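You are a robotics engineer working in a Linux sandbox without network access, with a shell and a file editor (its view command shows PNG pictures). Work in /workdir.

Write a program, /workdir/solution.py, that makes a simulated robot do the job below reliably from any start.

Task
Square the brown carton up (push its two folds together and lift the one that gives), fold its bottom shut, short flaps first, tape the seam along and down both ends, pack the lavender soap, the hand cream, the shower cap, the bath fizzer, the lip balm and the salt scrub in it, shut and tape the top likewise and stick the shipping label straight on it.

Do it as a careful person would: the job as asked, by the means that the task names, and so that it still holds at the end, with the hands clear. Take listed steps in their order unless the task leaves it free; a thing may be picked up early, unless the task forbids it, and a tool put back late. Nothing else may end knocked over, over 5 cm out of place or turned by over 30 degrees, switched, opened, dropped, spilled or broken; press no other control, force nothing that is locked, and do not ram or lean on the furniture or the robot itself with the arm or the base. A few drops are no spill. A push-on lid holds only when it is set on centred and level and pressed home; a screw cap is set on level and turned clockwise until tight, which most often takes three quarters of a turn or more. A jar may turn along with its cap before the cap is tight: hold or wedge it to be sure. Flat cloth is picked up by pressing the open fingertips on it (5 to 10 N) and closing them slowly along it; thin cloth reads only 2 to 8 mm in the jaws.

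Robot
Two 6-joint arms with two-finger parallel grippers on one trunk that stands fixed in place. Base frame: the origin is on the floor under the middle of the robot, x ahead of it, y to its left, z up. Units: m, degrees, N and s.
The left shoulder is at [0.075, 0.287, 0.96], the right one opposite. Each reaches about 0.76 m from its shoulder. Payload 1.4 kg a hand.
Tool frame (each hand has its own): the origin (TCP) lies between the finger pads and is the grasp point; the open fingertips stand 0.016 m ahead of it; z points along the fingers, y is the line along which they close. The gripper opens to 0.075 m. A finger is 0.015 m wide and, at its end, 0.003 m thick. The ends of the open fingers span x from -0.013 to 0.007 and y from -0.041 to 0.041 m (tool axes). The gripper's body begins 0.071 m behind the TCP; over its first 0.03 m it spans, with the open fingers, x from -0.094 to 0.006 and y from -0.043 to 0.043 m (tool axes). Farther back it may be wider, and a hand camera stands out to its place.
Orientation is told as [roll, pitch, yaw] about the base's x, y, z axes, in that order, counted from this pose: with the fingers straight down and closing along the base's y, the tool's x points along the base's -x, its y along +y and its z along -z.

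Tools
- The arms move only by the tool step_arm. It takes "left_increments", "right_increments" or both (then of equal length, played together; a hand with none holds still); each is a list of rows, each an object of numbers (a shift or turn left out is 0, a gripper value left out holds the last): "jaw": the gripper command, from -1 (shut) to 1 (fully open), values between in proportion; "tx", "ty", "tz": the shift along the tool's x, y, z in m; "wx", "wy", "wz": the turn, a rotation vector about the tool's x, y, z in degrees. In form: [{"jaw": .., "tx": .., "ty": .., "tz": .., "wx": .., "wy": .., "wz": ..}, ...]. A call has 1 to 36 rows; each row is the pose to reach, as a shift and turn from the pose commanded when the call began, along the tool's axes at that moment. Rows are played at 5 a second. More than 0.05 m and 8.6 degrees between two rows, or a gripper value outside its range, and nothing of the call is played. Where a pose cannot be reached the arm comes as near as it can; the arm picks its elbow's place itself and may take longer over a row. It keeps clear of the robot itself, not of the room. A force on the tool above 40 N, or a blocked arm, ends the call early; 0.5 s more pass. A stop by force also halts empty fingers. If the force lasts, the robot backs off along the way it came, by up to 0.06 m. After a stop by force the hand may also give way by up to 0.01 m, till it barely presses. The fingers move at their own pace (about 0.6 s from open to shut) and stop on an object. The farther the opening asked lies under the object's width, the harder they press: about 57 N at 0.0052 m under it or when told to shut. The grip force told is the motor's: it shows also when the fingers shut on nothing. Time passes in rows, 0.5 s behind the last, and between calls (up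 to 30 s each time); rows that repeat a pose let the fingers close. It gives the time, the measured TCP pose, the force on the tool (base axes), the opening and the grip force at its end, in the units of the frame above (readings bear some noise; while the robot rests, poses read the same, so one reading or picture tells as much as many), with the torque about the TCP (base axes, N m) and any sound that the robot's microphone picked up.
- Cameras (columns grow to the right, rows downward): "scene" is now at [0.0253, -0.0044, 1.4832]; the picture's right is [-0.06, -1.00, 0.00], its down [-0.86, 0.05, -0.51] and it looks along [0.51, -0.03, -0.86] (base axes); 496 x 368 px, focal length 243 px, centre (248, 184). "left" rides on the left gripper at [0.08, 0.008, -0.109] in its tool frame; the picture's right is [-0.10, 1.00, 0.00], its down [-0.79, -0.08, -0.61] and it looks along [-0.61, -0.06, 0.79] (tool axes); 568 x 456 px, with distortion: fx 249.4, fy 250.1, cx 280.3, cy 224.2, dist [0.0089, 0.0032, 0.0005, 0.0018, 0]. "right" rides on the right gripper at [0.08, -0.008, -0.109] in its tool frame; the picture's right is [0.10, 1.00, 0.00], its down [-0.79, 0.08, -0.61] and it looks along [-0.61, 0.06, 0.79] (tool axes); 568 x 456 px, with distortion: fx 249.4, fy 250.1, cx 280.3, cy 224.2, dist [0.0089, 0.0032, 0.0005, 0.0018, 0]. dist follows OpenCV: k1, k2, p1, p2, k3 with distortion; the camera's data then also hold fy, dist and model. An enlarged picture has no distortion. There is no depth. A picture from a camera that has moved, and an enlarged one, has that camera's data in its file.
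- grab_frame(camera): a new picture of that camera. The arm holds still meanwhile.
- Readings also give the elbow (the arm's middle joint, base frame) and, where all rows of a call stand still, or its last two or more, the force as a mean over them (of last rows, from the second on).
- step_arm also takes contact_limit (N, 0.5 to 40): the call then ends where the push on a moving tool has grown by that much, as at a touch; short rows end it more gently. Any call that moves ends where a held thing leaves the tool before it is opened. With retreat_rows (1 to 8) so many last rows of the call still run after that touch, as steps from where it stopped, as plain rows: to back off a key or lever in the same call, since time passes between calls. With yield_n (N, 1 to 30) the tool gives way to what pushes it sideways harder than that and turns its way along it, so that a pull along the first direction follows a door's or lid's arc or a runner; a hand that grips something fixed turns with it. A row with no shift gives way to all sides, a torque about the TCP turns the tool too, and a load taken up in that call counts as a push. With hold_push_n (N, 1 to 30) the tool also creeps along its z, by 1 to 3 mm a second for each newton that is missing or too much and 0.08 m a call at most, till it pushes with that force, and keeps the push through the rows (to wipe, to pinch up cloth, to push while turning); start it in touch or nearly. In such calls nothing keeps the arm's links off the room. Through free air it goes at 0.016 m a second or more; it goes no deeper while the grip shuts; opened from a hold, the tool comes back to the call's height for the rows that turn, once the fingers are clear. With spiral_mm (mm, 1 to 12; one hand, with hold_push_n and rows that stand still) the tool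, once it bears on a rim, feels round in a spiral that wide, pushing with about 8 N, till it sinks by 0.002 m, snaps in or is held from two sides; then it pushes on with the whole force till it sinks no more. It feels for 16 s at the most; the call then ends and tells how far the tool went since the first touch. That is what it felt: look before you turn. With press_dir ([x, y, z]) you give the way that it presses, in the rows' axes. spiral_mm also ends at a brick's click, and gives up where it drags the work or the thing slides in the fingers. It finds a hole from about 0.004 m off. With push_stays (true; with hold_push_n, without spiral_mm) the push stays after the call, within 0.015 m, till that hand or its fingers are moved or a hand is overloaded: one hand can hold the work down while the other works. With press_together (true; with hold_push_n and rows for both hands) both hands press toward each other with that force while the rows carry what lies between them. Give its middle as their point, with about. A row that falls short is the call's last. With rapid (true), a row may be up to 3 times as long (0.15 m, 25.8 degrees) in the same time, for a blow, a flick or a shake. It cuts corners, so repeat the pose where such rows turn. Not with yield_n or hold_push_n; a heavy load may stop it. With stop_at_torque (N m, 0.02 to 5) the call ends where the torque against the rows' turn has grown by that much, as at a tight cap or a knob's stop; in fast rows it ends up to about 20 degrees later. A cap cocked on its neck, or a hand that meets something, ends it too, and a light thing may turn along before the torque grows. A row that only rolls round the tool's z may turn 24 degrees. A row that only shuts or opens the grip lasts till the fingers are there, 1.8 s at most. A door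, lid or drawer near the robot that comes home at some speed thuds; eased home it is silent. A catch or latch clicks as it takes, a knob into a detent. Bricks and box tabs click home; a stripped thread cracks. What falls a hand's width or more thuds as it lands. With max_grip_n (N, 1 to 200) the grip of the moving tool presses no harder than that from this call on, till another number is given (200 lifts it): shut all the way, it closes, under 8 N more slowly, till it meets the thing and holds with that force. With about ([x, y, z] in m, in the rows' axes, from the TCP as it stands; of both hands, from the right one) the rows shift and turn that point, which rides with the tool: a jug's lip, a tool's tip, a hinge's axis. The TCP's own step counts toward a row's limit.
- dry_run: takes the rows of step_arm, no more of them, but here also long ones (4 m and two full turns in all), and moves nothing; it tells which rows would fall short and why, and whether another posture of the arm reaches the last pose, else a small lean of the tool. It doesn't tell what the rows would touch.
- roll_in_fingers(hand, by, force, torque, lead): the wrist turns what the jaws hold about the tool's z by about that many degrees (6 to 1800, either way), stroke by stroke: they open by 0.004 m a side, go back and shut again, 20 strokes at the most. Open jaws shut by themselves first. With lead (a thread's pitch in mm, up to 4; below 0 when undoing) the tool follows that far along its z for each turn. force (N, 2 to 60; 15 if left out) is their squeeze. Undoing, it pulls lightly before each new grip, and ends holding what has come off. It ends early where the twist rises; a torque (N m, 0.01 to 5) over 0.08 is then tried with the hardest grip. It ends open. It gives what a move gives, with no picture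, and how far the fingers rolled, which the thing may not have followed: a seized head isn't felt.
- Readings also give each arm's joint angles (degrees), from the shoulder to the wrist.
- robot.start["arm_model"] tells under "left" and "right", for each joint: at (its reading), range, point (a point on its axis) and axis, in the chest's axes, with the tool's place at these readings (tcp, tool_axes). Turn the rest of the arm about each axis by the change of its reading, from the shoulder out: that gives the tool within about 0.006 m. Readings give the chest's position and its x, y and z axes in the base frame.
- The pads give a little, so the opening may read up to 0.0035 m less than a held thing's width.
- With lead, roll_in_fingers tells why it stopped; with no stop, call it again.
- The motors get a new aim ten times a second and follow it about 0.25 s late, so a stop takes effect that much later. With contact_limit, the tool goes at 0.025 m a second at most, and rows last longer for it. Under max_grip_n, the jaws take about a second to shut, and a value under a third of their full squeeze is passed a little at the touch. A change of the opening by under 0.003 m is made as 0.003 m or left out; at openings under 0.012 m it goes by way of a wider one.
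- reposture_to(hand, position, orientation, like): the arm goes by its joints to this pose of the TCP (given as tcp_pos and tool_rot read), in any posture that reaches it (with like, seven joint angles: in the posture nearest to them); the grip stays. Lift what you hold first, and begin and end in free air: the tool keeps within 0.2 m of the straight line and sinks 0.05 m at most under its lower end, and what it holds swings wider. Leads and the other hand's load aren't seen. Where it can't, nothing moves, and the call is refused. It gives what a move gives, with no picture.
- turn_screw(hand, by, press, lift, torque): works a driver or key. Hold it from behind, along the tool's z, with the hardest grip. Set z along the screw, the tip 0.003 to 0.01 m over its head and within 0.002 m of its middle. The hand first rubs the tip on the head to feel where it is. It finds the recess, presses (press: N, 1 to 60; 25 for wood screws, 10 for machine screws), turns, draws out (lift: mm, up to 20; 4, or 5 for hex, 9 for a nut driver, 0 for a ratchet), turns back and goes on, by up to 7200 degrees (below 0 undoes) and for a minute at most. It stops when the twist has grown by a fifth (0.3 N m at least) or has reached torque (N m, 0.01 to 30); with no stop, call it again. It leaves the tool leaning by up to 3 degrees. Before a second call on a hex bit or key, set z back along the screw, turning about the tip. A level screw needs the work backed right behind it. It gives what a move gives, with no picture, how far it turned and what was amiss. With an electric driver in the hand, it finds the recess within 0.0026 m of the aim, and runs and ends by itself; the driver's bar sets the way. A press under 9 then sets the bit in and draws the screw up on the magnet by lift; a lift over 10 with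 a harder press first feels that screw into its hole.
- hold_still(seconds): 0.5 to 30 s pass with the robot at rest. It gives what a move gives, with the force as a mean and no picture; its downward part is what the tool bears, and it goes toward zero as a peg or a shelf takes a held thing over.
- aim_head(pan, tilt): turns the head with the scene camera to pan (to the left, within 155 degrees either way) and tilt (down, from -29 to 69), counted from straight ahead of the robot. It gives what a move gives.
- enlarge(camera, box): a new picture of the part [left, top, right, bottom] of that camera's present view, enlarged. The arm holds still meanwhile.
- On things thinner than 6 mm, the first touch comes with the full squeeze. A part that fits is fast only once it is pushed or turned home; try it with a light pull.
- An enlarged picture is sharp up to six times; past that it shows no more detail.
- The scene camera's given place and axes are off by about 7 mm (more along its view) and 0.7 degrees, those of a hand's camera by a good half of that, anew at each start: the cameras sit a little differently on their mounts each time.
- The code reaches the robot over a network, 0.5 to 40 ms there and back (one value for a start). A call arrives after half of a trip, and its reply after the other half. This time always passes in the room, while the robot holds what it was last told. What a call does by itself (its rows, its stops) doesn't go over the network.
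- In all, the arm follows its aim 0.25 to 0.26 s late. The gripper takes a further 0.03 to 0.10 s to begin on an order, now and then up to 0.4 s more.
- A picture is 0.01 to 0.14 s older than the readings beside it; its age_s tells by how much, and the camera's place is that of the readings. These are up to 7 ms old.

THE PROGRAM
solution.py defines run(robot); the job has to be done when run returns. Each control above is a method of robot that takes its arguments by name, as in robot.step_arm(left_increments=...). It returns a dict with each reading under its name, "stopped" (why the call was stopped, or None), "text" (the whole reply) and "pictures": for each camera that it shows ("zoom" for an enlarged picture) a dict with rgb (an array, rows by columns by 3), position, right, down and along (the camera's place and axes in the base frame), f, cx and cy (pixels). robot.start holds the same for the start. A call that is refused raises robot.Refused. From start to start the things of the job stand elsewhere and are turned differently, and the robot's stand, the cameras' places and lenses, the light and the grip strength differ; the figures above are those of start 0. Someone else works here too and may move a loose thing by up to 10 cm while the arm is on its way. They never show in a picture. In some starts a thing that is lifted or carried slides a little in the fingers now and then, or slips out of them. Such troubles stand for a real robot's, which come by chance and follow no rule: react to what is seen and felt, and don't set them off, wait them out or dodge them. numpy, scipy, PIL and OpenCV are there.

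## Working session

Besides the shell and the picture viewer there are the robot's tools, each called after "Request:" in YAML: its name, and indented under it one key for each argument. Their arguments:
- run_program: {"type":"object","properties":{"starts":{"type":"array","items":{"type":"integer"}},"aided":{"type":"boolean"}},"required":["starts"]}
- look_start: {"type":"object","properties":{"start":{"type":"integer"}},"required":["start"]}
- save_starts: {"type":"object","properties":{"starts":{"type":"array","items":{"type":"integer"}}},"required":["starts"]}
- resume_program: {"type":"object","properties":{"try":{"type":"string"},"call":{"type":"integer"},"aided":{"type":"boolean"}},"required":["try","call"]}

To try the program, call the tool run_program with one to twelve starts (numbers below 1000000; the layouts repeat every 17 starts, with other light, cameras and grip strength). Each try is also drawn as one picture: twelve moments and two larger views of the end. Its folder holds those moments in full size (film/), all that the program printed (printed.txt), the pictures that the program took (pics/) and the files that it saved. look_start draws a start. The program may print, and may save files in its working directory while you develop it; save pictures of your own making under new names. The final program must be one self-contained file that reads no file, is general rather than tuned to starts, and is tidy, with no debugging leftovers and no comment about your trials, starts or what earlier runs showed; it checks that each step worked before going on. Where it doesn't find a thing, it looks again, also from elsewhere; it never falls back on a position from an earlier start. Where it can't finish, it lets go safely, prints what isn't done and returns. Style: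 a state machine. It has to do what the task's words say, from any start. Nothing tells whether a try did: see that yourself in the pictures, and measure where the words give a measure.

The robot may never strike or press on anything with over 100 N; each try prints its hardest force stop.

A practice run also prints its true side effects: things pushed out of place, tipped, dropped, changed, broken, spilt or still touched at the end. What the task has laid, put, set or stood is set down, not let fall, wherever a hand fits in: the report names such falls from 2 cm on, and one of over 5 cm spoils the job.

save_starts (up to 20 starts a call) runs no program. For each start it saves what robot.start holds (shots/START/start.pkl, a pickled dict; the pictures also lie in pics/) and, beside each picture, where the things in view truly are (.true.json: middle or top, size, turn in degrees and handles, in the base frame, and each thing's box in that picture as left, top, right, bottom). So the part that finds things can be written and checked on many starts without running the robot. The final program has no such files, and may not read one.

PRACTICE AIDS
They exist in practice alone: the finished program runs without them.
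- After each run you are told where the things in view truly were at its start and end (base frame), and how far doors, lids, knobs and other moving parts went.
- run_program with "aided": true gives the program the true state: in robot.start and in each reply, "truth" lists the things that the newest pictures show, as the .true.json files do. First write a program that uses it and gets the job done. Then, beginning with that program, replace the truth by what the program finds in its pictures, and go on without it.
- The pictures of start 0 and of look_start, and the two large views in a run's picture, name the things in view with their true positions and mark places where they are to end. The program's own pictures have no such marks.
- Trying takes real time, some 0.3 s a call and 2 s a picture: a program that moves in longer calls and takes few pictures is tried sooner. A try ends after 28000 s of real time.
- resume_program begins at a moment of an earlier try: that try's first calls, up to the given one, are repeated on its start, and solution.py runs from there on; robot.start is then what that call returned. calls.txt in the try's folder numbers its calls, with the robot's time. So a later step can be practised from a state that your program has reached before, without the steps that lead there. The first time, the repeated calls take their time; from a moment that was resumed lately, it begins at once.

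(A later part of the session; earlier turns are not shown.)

```bash
cd /workdir/src; cat a_geo.py b_plan.py c_arms.py d_carton.py
```

```text
from collections import Counter
from contextlib import suppress
from functools import partial

import cv2
import numpy as np
from scipy import sparse
from scipy.sparse.csgraph import connected_components
from scipy.spatial.transform import Rotation

# ---------------------------------------------------------------- geometry

X, Y, Z = np.eye(3)
DOWN = np.diag([-1.0, 1, -1])
TABLE = 0.74


class Trouble(Exception):
    """A step did not work."""


def V(*a):
    return np.array(a, float)


def unit(v):
    return np.asarray(v, float) / np.linalg.norm(v)


def sin(deg):
    return np.sin(np.radians(deg))


def cos(deg):
    return np.cos(np.radians(deg))


def wrap(deg, period=360):
    return (deg + period / 2) % period - period / 2


def heading(v):
    return np.degrees(np.arctan2(v[1], v[0]))


def turn(axis, deg):
    return Rotation.from_rotvec(unit(axis) * np.radians(deg)).as_matrix()


def spin(k, deg):
    """Turns about axis k by an angle or an array of angles."""
    R = np.zeros(np.shape(deg) + (3, 3))
    i, j = (k + 1) % 3, (k + 2) % 3
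    R[..., k, k] = 1
    R[..., i, i] = R[..., j, j] = cos(deg)
    R[..., j, i], R[..., i, j] = sin(deg), -sin(deg)
    return R


def axes(z, x=None, y=None):
    z = unit(z)
    x = np.cross(y, z) if x is None else x
    x = unit(x - z * np.dot(x, z))
    return np.column_stack([x, np.cross(z, x), z])


def pose(p=(0, 0, 0), R=np.eye(3)):
    """A pose, or an array of them."""
    T = np.tile(np.eye(4), np.shape(p)[:-1] + (1, 1))
    T[..., :3, :3], T[..., :3, 3] = R, p
    return T


def flat(x, y, yaw, z=TABLE):
    """A level frame, or an array of them."""
    x, y, yaw, z = np.broadcast_arrays(x, y, yaw, z)
    return pose(np.stack([x, y, z], -1), spin(2, yaw))


def spot_of(T):
    return V(T[0, 3], T[1, 3], heading(T[:3, 0]))


def inv(T):
    return pose(-T[:3, :3].T @ T[:3, 3], T[:3, :3].T)


def at(T, p):
    return np.asarray(p, float) @ T[:3, :3].T + T[:3, 3]


def shifted(T, d):
    return pose(T[:3, 3] + d, T[:3, :3])


def about(T, point, axis, deg):
    R = turn(axis, deg)
    return pose(point + R @ (T[:3, 3] - point), R @ T[:3, :3])


def rotvec(R):
    return Rotation.from_matrix(R).as_rotvec()


def gap(A, B):
    """Distance and angle between two poses."""
    return V(np.linalg.norm(A[:3, 3] - B[:3, 3]), np.degrees(np.linalg.norm(rotvec(A[:3, :3].T @ B[:3, :3]))))


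def blend(A, B, s):
    R = Rotation.from_rotvec(rotvec(A[:3, :3].T @ B[:3, :3]) * s).as_matrix()
    return pose(A[:3, 3] + s * (B[:3, 3] - A[:3, 3]), A[:3, :3] @ R)


def leaning(lean, pitch=0):
    """The axes of a tool that points down, to the left by lean and ahead by pitch."""
    return spin(0, lean) @ spin(1, -pitch) @ DOWN


def block(T, lo, hi):
    """A box given by two corners in the frame T."""
    return inv(T @ pose((V(*lo) + V(*hi)) / 2)), np.abs(V(*hi) - V(*lo)) / 2


# -------------------------------------------------------------- kinematics

HANDS = ('left', 'right')
SIDE = {'left': 1.0, 'right': -1.0}
OTHER = {'left': 'right', 'right': 'left'}
FLANGE = np.array([[0.0, 0, 1], [0, 1, 0], [-1, 0, 0]])
TOOL = V(0.044, 0, 0.1663)
TIP = V(0, 0, 0.016)
LIMITS = np.array([[-148, 173], [-88, 118], [2, 175], [-88, 88], [2, 178], [-118, 118.0]])
SHOULDER = {h: V(0.06, 0.3 * s, 0.96) for h, s in SIDE.items()}
SHIFT = {h: np.zeros(3) for h in HANDS}            # how far each arm's foot truly lies from that
ZERO = {h: np.zeros(6) for h in HANDS}             # and each joint from its reading; both are measured at the start
SERVO = np.radians(V(350, 330, 330, 17, 17, 10))   # N m per degree between a joint and its command
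FLEX = V(0, 0.04, 0.04, 0.45, 0.85, 0.8)           # degrees per N m that the motors do not read
GUARDED = V((-0.052, 0, -0.103), (-0.021, 0, -0.043))     # the robot keeps these points of a tool 6.5 cm from the plate that the arms stand on


def rpy(angles):
    return Rotation.from_euler('xyz', angles, degrees=True).as_matrix() @ DOWN


def tip(p, R, side=0.0):
    """The tool pose that has its fingertips, or the one at tool y = side, at p."""
    return pose(np.asarray(p, float) - R @ (TIP + Y * side), R)


def tip_of(T, side=0.0):
    return at(T, TIP + Y * side)


def links(h, Q):
    """For postures Q: the places of the joints from the shoulder out, and the axes of the link behind each."""
    s = SIDE[h]
    R1 = spin(2, -s * Q[..., 0])
    R2 = R1 @ spin(1, Q[..., 1])
    R3 = R2 @ spin(1, Q[..., 2] - 90)
    R4 = R3 @ spin(1, Q[..., 3])
    R5 = R4 @ spin(2, s * (Q[..., 4] - 90)) @ spin(0, -s * Q[..., 5]) @ FLANGE
    shoulder = SHOULDER[h] + SHIFT[h] + R1 @ V(0.02, 0, 0)
    elbow = shoulder + R2 @ V(0, 0, 0.264)
    wrist = elbow + R3 @ V(0.245, 0, 0.06)
    return (shoulder, elbow, wrist, wrist + R4 @ V(0.074, 0, 0)), (R2, R3, R4, R5)


def fk(h, q):
    p, R = links(h, q)
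    return pose(p[3] + R[3] @ TOOL, R[3])


def ik(h, T):
    """The postures for tool poses, and the room that each leaves to the nearest limit (about in degrees)."""
    s, R = SIDE[h], T[..., :3, :3]
    w = T[..., :3, 3] - R @ TOOL - SHOULDER[h] - SHIFT[h]
    swing = np.degrees(np.arctan2(w[..., 1], w[..., 0]))
    M = spin(2, -swing) @ R @ FLANGE.T
    yaw = np.degrees(np.arcsin(np.clip(M[..., 1, 0], -1, 1)))
    pitch = np.degrees(np.arctan2(-M[..., 2, 0], M[..., 0, 0]))
    roll = np.degrees(np.arctan2(-M[..., 1, 2], M[..., 1, 1]))
    out, up = np.hypot(w[..., 0], w[..., 1]) - 0.02 - 0.074 * cos(pitch), w[..., 2] + 0.074 * sin(pitch)
    d, a, b = np.hypot(out, up), 0.264, np.hypot(0.245, 0.06)
    q2 = np.degrees(np.arctan2(out, up) - np.arccos(np.clip((a * a + d * d - b * b) / (2 * a * d), -1, 1)))
    q3 = 180 + np.degrees(np.arctan2(0.06, 0.245) - np.arccos(np.clip((a * a + b * b - d * d) / (2 * a * b), -1, 1)))
    Q = np.stack([-s * swing, q2, q3, wrap(pitch - q2 - q3 + 90), 90 + s * yaw, -s * roll], -1)
    stretch, axis = a + b - d, np.hypot(w[..., 0], w[..., 1]) - 0.06
    turning = np.minimum(Q - ZERO[h] - LIMITS[:, 0], LIMITS[:, 1] + ZERO[h] - Q).min(-1)
    guarded = T[..., None, :3, 3] + GUARDED @ np.swapaxes(R, -1, -2) - SHIFT[h] - 0.876 * Z
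    guard = np.linalg.norm(np.maximum(np.abs(guarded) - (0.157, 0.425, 0.04), 0), axis=-1).min(-1) - 0.065
    return Q, np.min([turning, 333 * stretch, 333 * axis, 1000 * guard], 0)


def jacobian(h, q, point):
    """The motion of a point on the tool, and the tool's turn, for a radian of each joint."""
    s = SIDE[h]
    p, R = links(h, q)
    axis = np.array([-s * Z, R[0][:, 1], R[0][:, 1], R[0][:, 1], s * R[2][:, 2], -s * R[3][:, 2]])
    origin = np.array([SHOULDER[h] + SHIFT[h], *p, p[3]])
    return np.r_[np.cross(axis, point - origin).T, axis.T]


def weight(h, q):
    """The torques of the arm's own weight on its joints."""
    (shoulder, elbow, wrist, flange), R = links(h, q)
    parts = [(1.0, (shoulder + elbow) / 2, 2), (0.9, (elbow + wrist) / 2, 3), (0.4, wrist, 3), (0.4, flange, 4),
             (0.8, flange + R[3] @ (TOOL + V(-0.032, 0, -0.092)), 6)]
    return sum(-9.81 * mass * jacobian(h, q, p)[2] * (np.arange(6) < n) for mass, p, n in parts)


# ---------------------------------------------------------------- planning

FIXED = [block(pose(), (-0.08, -0.425, 0.85), (0.157, 0.425, 0.895)), block(pose(), (-0.075, -0.035, 0.89), (0, 0.035, 1.6)),
         block(pose(), (-0.08, -0.07, 1.4), (0.08, 0.07, 1.6)), block(pose(), (0.1, -1, 0.6), (1.2, 1, TABLE))]
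POSTURES = np.array([turn(spin(2, way) @ X, lean) @ spin(2, roll) @ DOWN for lean in range(0, 71, 10)
                     for way in np.linspace(0, 360, max(1, int(36 * sin(lean))), endpoint=False) for roll in range(0, 360, 15)])


def hand_balls(width, skip=0):
    """Balls (x, y, z, radius in the tool frame) that stand for a gripper; of each finger so many rows are skipped, from its tip."""
    finger = ((0.0145, -0.008, 0.0015), (0.003, -0.014, 0.003), (-0.01, -0.022, 0.0045), (-0.03, -0.048, 0.0075),
              (-0.045, -0.074, 0.01), (-0.06, -0.1, 0.012))
    out = [(x, s * (width / 2 + r), z, r) for s in (-1, 1) for z, back, r in finger[skip:]
           for x in np.linspace(back + r, 0.006 - r, 2 + int(-back / 0.03))]
    out += [(x, y, -0.081, 0.011) for x in np.linspace(-0.084, -0.004, 4) for y in (-0.033, 0, 0.033)]
    out += [(-0.044, 0, z, 0.036) for z in (-0.115, -0.14)]
    return np.array(out + [(0.088, 0, -0.12, 0.02)] + [(x, 0, -0.13, 0.01) for x in (0.005, 0.03, 0.055)])


def balls(h, Q, hand):
    """Centres (postures x balls x 3) and radii of the balls that stand for an arm."""
    (shoulder, elbow, wrist, flange), R = links(h, np.atleast_2d(Q))
    root = elbow + R[1] @ V(0.05, 0, 0.06)
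    arm = [shoulder + (elbow - shoulder) * k for k in (0.5, 0.75, 1)] + [root + (wrist - root) * k for k in np.linspace(0, 1, 6)]
    arm += [flange + R[2] @ (Z * z) for z in (0, 0.04, 0.07)]
    tool = flange[:, None] + (hand[:, :3] + TOOL) @ R[3].transpose(0, 2, 1)
    return np.concatenate([np.stack(arm, 1), tool], 1), np.r_[0.05, 0.05, 0.06, [0.04] * 5, 0.047, [0.04] * 3, hand[:, 3]]


def swept(h, poses, hand):
    """The balls of an arm at all of the tool's poses."""
    P, r = balls(h, ik(h, np.array(poses))[0], hand)
    return np.concatenate(P), np.tile(r, len(P))


def clearance(P, r, blocks, other=None):
    """The least distance, up to 6 cm, of each posture's balls from the boxes and from the balls of the other arm."""
    best, lo, hi = np.full(len(P), 0.06), P.min(0), P.max(0)
    for Ti, half in blocks:
        near = np.all(np.abs(at(Ti, (lo + hi) / 2)) - (hi - lo) / 2 @ np.abs(Ti[:3, :3]).T - half < r[:, None] + 0.06, 1)
        if near.any():
            x, y, z = np.moveaxis(np.abs(at(Ti, P[:, near])) - half, -1, 0)
            outside = np.sqrt(np.maximum(x, 0) ** 2 + np.maximum(y, 0) ** 2 + np.maximum(z, 0) ** 2)
            best = np.minimum(best, (outside + np.minimum(np.maximum(x, np.maximum(y, z)), 0) - r[near]).min(1))
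    if other is not None:
        O, radius = other
        d = np.sqrt(np.maximum((P * P).sum(-1)[..., None] + (O * O).sum(-1) - 2 * P @ O.T, 0))
        best = np.minimum(best, (d - r[:, None] - radius).min((1, 2)))
    return best


def lack(value, wanted):
    return np.maximum(0, 1 - value / wanted) ** 2


def route(h, start, goal, hand, blocks, other, margin=0.025):
    """Postures from start to goal that keep the margin, or as much of it as the two ends allow."""
    scale, rng = V(1.5, 1.5, 1.2, 0.7, 0.6, 0.4), np.random.default_rng(0)
    least = min(5, ik(h, fk(h, np.array([start, goal])))[1].min() - 1)

    def free(Q):
        same, room = ik(h, fk(h, np.atleast_2d(Q)))
        return np.where((room > least) & (np.abs(same - Q).max(-1) < 1), clearance(*balls(h, Q, hand), blocks, other), -1)

    def clear(a, b):
        Q = a + (b - a) * np.linspace(0, 1, 2 + int(np.abs((b - a) * scale).max() / 3))[:, None]
        near_ends = [c + 0.0005 * np.linalg.norm((Q - q) * scale, axis=1) for c, q in zip(ends, (start, goal))]
        return np.all(free(Q) >= np.minimum(margin, np.minimum(*near_ends)))

    def length(way):
        """How far the hand goes with its load, and how high."""
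        Q = np.concatenate([np.linspace(a, b, 6) for a, b in zip(way, way[1:])])
        P = (fk(h, Q) @ np.r_[hand[-1, :3], 1])[:, :3]
        return np.linalg.norm(np.diff(P, axis=0), axis=1) @ (0.3 + P[1:, 2] - TABLE) + 0.001 * np.linalg.norm(np.diff(Q, axis=0) * scale, axis=1).sum()

    def tighten(way):
        for k in range(200 * (len(way) - 2)):
            i = 1 + k % (len(way) - 2)
            a, q, b = way[i - 1:i + 2]
            p = q + rng.random(6) * (rng.random(6) < 0.3) * ((a + b) / 2 - q) + rng.normal(size=6) * rng.uniform(0, 6) / scale
            if length([a, p, b]) < length([a, q, b]) - 0.002 and clear(a, p) and clear(p, b):
                way[i] = p
        return way

    ends = np.minimum(free([start, goal]) - 0.002, margin)
    if clear(start, goal):
        return [start, goal]
    trees = [[start]], [[goal]]
    for k in range(2000):
        q = start + (goal - start) * rng.uniform(-0.1, 1.1) + rng.normal(size=6) * (6 + k * 0.04) / scale
        q = np.clip(q, LIMITS[:, 0] + 6, LIMITS[:, 1] - 6)
        if free(q)[0] < margin:
            continue
        near = [min(tree, key=lambda way: np.linalg.norm((way[-1] - q) * scale) + 10 * len(way)) for tree in trees]
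        linked = [clear(way[-1], q) for way in near]
        if all(linked):
            way, out, i = near[0] + [q] + near[1][::-1], [start], 0
            while i < len(way) - 1:
                i = next(j for j in range(len(way) - 1, i, -1) if j == i + 1 or clear(way[i], way[j]))
                out.append(way[i])
            return tighten(out)
        for tree, way, ok in zip(trees, near, linked):
            if ok:
                tree.append(way + [q])
    raise Trouble(f'there is no free way for the {h} arm')


def trace(g, h, points, scenes, other=None, width=0.0, cost_of=None):
    """Tool poses that take the fingertips through the points with reach and clearance to spare, turning little on the way."""
    R, blocks, stages = POSTURES, FIXED + g.boxes(g.carton), []
    quat = Rotation.from_matrix(R).as_quat()
    for k, p in enumerate(points):
        T, hand = pose(p - R @ TIP, R), hand_balls(np.broadcast_to(width, len(points))[k], skip=2)
        Q, room = ik(h, T)
        ok = np.flatnonzero(room > min(2, room.max() - 3))
        cost = 2 * lack(room[ok], 20) + (0 if cost_of is None else cost_of(k, R[ok]))
        clear = clearance(*balls(h, Q[ok], hand), blocks + scenes[k % len(scenes)])
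        cost += 2 * lack(clear, 0.015)
        keep = np.argsort(cost)[:400]
        ok, cost, clear, back = ok[keep], cost[keep], clear[keep], None
        if other is not None:
            apart = clearance(*balls(h, Q[ok], hand), [], other)
            cost += 3 * lack(apart, 0.035)
            clear = np.minimum(clear, apart)  # dev
        if stages:
            move = np.degrees(2 * np.arccos(np.minimum(1, np.abs(quat[ok] @ quat[stages[-1][0]].T))))
            total = stages[-1][1] + move / 60 + 0.3 * (move / 20) ** 2
            back, cost = total.argmin(1), cost + total.min(1)
        stages.append((ok, cost, back, T[ok], room[ok], clear))
    i, out = stages[-1][1].argmin(), []
    notes = []  # dev
    for _, _, back, T, room, clear in stages[::-1]:
        out.append(T[i])
        notes.append(f'{room[i]:.0f}/{clear[i] * 1000:.0f}')  # dev
        i = i if back is None else back[i]
    log('   trace', h, round(stages[-1][1].min(), 1), *notes[::-1])  # dev
    return out[::-1]


def merits(g, h, options, scenes=((),), width=0.0, other=None, cost=0.0, hand=None, but=None, most=400):
    """For paths (options x steps x poses): how much reach and clearance they have to spare, less their cost; from 1 on it is ample.

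    The thing that is worked on, the carton unless it is given as but, counts only by the boxes in scenes, for each step."""
    Q, room = ik(h, np.asarray(options))
    room, hand = room.min(1), hand_balls(width, skip=2) if hand is None else hand
    ok = np.argsort(np.broadcast_to(cost, len(room)) - np.minimum(room, 20) / 15)[:most]
    clear, apart, blocks = np.full(len(room), -1.0), np.full(len(room), 0.06), FIXED + g.boxes(but or g.carton)
    steps = [balls(h, Q[ok, k], hand) for k in range(Q.shape[1])]
    clear[ok] = np.min([clearance(*b, blocks + list(scenes[k % len(scenes)])) for k, b in enumerate(steps)], 0)
    apart[ok] = np.min([clearance(*b, [], other) for b in steps], 0)
    spare = np.array([room / 15, clear / 0.01, apart / 0.03])
    g.spared = room, clear, apart  # dev
    return np.minimum(spare.min(0), 1) + 0.1 * np.minimum(spare, 2).sum(0) - 0.3 - cost


def choose(g, h, options, *args, **more):
    i = int(merits(g, h, options, *args, **more).argmax())
    log('   choose', sys._getframe(1).f_code.co_name, h, i, 'room %.0f clear %.0f apart %.0f' % tuple(v[i] * k for v, k in zip(g.spared, (1, 1000, 1000))))  # dev
    return i


def crowding(g, thing, F, body, tools, margin=0.03, overhang=0):
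    """For level frames F of a thing: how much its body's points lack clearance and table, and its tool poses reach and clearance.

    Each of the tools is a hand, the poses of which it needs any one, and the hand's balls."""
    blocks, P = g.boxes(thing), body @ F[:, :3, :3].transpose(0, 2, 1) + F[:, None, :3, 3]
    cost = 3 * lack(clearance(P, np.zeros(len(body)), blocks), margin) + 3 * lack(g.inside_table(P).min(1) + overhang, 0.02)
    for h, options, hand in tools:
        Q, room = ik(h, (F[:, None] @ np.array(options)).reshape(-1, 4, 4))
        cost += (lack(room, 20) + lack(clearance(*balls(h, Q, hand), FIXED[:3] + blocks), 0.02)).reshape(len(F), -1).min(1)
    return cost


def cheapest(cost, near, spread):
    """The row of numbers with the least cost, and that cost; rows are drawn ever closer round the best so far."""
    rng, best = np.random.default_rng(0), V(*near)
    for share in (1, 0.6, 0.35, 0.2, 0.1):
        rows = np.r_[[best], best + share * V(*spread) * rng.normal(size=(100, len(best)))]
        costs = cost(rows)
        best = rows[costs.argmin()]
    return best, costs.min()


# -------------------------------------------------------------------- arms

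class Load:
    """What a hand holds, in its tool frame: balls that stand for it, its mass and middle, and the point that does the work."""

    def __init__(self, balls=np.zeros((0, 4)), mass=0.0, middle=TIP, point=TIP):
        self.balls, self.mass, self.middle, self.point = balls, mass, middle, point
        self.thing, self.width, self.home = None, 0.0, None     # the thing, the jaws' opening on it, the tool's pose to set it down


EMPTY = Load()


class Arms:
    """The two arms, addressed by where the tools truly are.

    The joints are soft, so each command is the aim plus a bias that is learnt from the readings
    as the arm goes, plus the lead that it takes to push with a wanted force."""

    def __init__(self, robot):
        self.robot, self.last, self.heard = robot, robot.start, ''
        self.bias = {h: np.zeros(6) for h in HANDS}
        self.push = {h: np.zeros(3) for h in HANDS}
        self.drag = {h: np.zeros(3) for h in HANDS}
        self.load = dict.fromkeys(HANDS, EMPTY)
        self.sent, self.adrift = {h: self.read(h) for h in HANDS}, set()
        self.aim = {h: self.tcp(h) for h in HANDS}

    def boxes(self, *but):
        """What there is to keep clear of."""
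        return []

    def lose(self, h):
        """Notes that what a hand held has slipped from it."""
        self.load[h] = EMPTY

    def correct(self, h, shift, zero):
        self.sent[h] = shifted(self.sent[h], shift)
        SHIFT[h] += shift
        ZERO[h] += zero
        self.relax(h)

    def call(self, name, **args):
        reply = getattr(self.robot, name)(**args)
        if 'left_tcp_pos' in reply:
            self.last = reply
        self.heard += ''.join(line for line in reply['text'].splitlines() if line.startswith('heard'))
        return reply

    def read(self, h):
        return pose(self.last[h + '_tcp_pos'] + SHIFT[h], rpy(self.last[h + '_tool_rot']))

    def width(self, h):
        return self.last[h + '_width']

    def strain(self, h):
        """The torques with which the motors press toward their command."""
        return SERVO * (ik(h, self.sent[h])[0] - ik(h, self.read(h))[0])

    def joints(self, h):
        q = ik(h, self.read(h))[0]
        return q + ZERO[h] + FLEX * (weight(h, q) - self.strain(h))

    def tcp(self, h):
        return fk(h, self.joints(h))

    def force(self, h):
        """The force with which the tool pushes on its work."""
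        return -np.array(self.last[h + '_force']) - 9.81 * self.load[h].mass * Z

    def body(self, h, loaded=True):
        P, r = balls(h, self.joints(h), np.r_[hand_balls(self.width(h)), (self.load[h] if loaded else EMPTY).balls])
        return P[0], r

    def command(self, h, T):
        q, load = ik(h, T)[0], self.load[h]
        torque = jacobian(h, q, at(T, load.point))[:3].T @ (self.push[h] + self.drag[h]) + 9.81 * load.mass * jacobian(h, q, at(T, load.middle))[2]
        lead = torque * (1 / SERVO + FLEX)
        return fk(h, q - ZERO[h] - FLEX * weight(h, q) + self.bias[h] + lead)

    def move(self, paths, v=0.2, w=40, rest=0, width=None, **options):
        """Takes each hand through its list of poses, together."""
        paths = {h: P if isinstance(P, list) else [P] for h, P in paths.items()}
        rows = {h: [(self.sent[h], self.aim[h])] for h in paths}
        for k in range(max(map(len, paths.values()))):
            goal = {h: P[min(k, len(P) - 1)] for h, P in paths.items()}
            ends = {h: (rows[h][-1], (self.command(h, T), T)) for h, T in goal.items()}
            n = max(1, int(np.ceil(max(max(gap(a[0], b[0]) * 5 / (v, w)) for a, b in ends.values()) - 0.01)))
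            for h, (a, b) in ends.items():
                rows[h] += [(blend(a[0], b[0], i / n), blend(a[1], b[1], i / n)) for i in range(1, n + 1)]
        rows = {h: R[1:] + R[-1:] * rest for h, R in rows.items()}
        for k in range(0, max(map(len, rows.values())), 36):
            self.send({h: R[k:k + 36] for h, R in rows.items()}, width or {}, options)

    def send(self, rows, width, options):
        args = {}
        for h, R in rows.items():
            steps = [inv(self.sent[h]) @ T for T, _ in R]
            values = [map(float, (*D[:3, 3], *np.degrees(rotvec(D[:3, :3])))) for D in steps]
            jaw = {'jaw': float(np.clip(width[h] / 0.0375 - 1, -1, 1))} if h in width else {}
            args[h + '_increments'] = [dict(zip(('tx', 'ty', 'tz', 'wx', 'wy', 'wz'), row), **jaw) for row in values]
        reply = self.call('step_arm', **args, **options)
        for h, R in rows.items():
            self.sent[h], self.aim[h] = R[-1]
        for h in HANDS:     # a stop sets the commands of both arms to where they are
            short = h + ' hand out of reach' in reply['text']
            if reply['stopped'] or short:
                self.adrift.add(h)
            if reply['stopped'] or (short and any(gap(self.sent[h], self.read(h)) > (0.005, 2))):
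                self.sent[h] = self.read(h)
                self.relax(h)
        for h, load in self.load.items():
            if self.width(h) < load.width - 0.008 or load is not EMPTY and f'({h} hand): the held thing left' in reply['text']:
                self.lose(h)
                raise Trouble(f'something has slipped from the {h} hand')
        if reply['stopped']:
            raise Trouble(reply['stopped'])
        if 'would meet' in reply['text']:
            raise Trouble('an arm is in the way of the other')

    def anchor(self, h):
        """After a move that fell short the robot's command is known only roughly; in free air it can be set outright."""
        angles = Rotation.from_matrix(self.sent[h][:3, :3] @ DOWN.T).as_euler('xyz', degrees=True)
        with suppress(self.robot.Refused):
            self.call('reposture_to', hand=h, position=(self.sent[h][:3, 3] - SHIFT[h]).tolist(), orientation=angles.tolist(),
                      like=list(self.last[h + '_joint angles']))
            self.adrift.remove(h)

    def error(self, h):
        return at(self.aim[h], self.load[h].point) - at(self.tcp(h), self.load[h].point)

    def learn(self, h, most, gain=0.7):
        """Adds to the bias what the tool is off its aim, or off its force along a wanted push; most (N) bounds it."""
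        T, wanted = self.tcp(h), np.linalg.norm(self.push[h])
        J = jacobian(h, self.joints(h), at(T, self.load[h].point))
        error = np.r_[self.error(h), rotvec(self.aim[h][:3, :3] @ T[:3, :3].T)]
        n = self.push[h] / max(wanted, 1e-9)
        error[:3] -= n * (n @ error[:3])
        step = np.degrees(np.linalg.lstsq(J, error, rcond=0.01)[0]) + J[:3].T @ n * (wanted - n @ self.force(h)) / SERVO
        bound = (V(2, 2, 2, 0.3, 0.3, 0.2) + most * V(0.45, 0.45, 0.4, 0.24, 0.17, 0.08)) / SERVO + (wanted > 0) * V(2, 2, 2, 0, 0, 0)
        self.bias[h] = np.clip(self.bias[h] + gain * step, -bound, bound)

    def follow(self, paths, hold=(), most=12, v=0.08, w=30, **options):
        """Like move, but pose by pose, learning the bias on the way; the hands in hold keep their place."""
        paths = {h: P if isinstance(P, list) else [P] for h, P in paths.items()}
        for k in range(max(map(len, paths.values()))):
            goal = {h: self.aim[h] for h in hold} | {h: P[min(k, len(P) - 1)] for h, P in paths.items()}
            self.move(goal, v, w, **options)
            for h in goal:
                self.learn(h, most)

    def settle(self, *hands, near=0.0012, most=6):
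        for _ in range(4):
            if all(np.linalg.norm(self.error(h)) < near for h in hands):
                return
            for h in hands:
                self.learn(h, most)
            self.move({h: self.aim[h] for h in hands})

    def forget(self, h):
        self.bias[h], self.push[h], self.drag[h] = np.zeros(6), np.zeros(3), np.zeros(3)

    def relax(self, *hands):
        """Stops pushing: the tools are to stay where they are."""
        for h in hands:
            self.aim[h] = self.tcp(h)
            self.forget(h)

    def grip(self, h, width, rows=4, force=200):
        self.move({h: self.aim[h]}, rest=rows - 1, width={h: width}, max_grip_n=force)

    def touch(self, h, way, force, step=0.004):
        """Goes along a way step by step, till the tool meets something; tells whether it has."""
        start, before, n = self.aim[h], self.force(h), int(np.ceil(np.linalg.norm(way) / step))
        for k in range(1, n + 1):
            self.move({h: shifted(start, way * k / n)}, v=0.04)
            if unit(way) @ (self.force(h) - before) > force:
                return True
        return False

    def travel(self, h, goal, blocks=(), width=None):
        """Takes a hand through free air to a pose, round the boxes and the other arm."""
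        q, room = ik(h, goal)
        if room < 0:
            raise Trouble(f'a pose is out of reach of the {h} arm')
        hand = np.r_[hand_balls(max(self.width(h), width or 0)), self.load[h].balls]
        P, r = self.body(OTHER[h])
        way = route(h, ik(h, self.aim[h])[0], q, hand, FIXED + self.boxes() + list(blocks), (P, r + 0.015))
        self.swing({h: way}, width=None if width is None else {h: width})
        if h in self.adrift:
            self.anchor(h)

    def swing(self, ways, **options):
        """Takes arms by their joints through lists of postures, together."""
        paths, shares = {h: [] for h in ways}, np.linspace(0, 1, 11)
        for k in range(1, min(map(len, ways.values()))):
            fine = [[fk(h, Q[k - 1] + (Q[k] - Q[k - 1]) * s) for s in shares] for h, Q in ways.items()]
            n = max(1, int(np.ceil(10 * max(max(gap(A, B) * 5 / (0.21, 38)) for F in fine for A, B in zip(F, F[1:])))))
            for h, Q in ways.items():
                paths[h] += [fk(h, Q[k - 1] + (Q[k] - Q[k - 1]) * i / n) for i in range(1, n + 1)]
        for h in ways:
            self.forget(h)
        self.move(paths, v=0.245, w=42.5, **options)


PARK = {h: pose([0.1, 0.62 * s, 1.0], rpy([0, 0, 60 * s])) for h, s in SIDE.items()}
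ASIDE = {h: pose([0.3, 0.33 * s, 1.0], DOWN) for h, s in SIDE.items()}


# ------------------------------------------------------- the carton's shape

HALF = V(0.11, 0.075)      # half the inner length and width
FLAP, CARD = 0.075, 0.0035
WALL = 0.101               # height of the long walls; the short ones end CREASE lower at the shut end
CREASE = 0.005
FLOOR, RIM = 0.0075, 0.1028     # inside the upright carton; its long creases
FAR, LEFT, NEAR, RIGHT = range(4)


def flap_frame(S, rim, which, deg):
    """A flap of the standing carton S: origin in the middle of its crease, z up the flap, x out of its outer face."""
    return S @ flat(0, 0, 90 * which, 0) @ pose([HALF[which % 2], 0, rim - CREASE * (1 - which % 2)], spin(1, -deg))


def carton_blocks(S, rim, angles, solid=False):
    out = [block(S, (-0.115, -0.08, 0), (0.115, 0.08, rim))] if solid else []
    for k, deg in enumerate(angles):
        w = HALF[1 - k % 2]
        if deg is not None:
            out.append(block(flap_frame(S, rim, k, deg), (0, -w, 0), (0.004, w, FLAP)))
        if not solid:
            out.append(block(flap_frame(S, rim, k, 0), (0, -w, -rim), (0.004, w, 0)))
    return out
```

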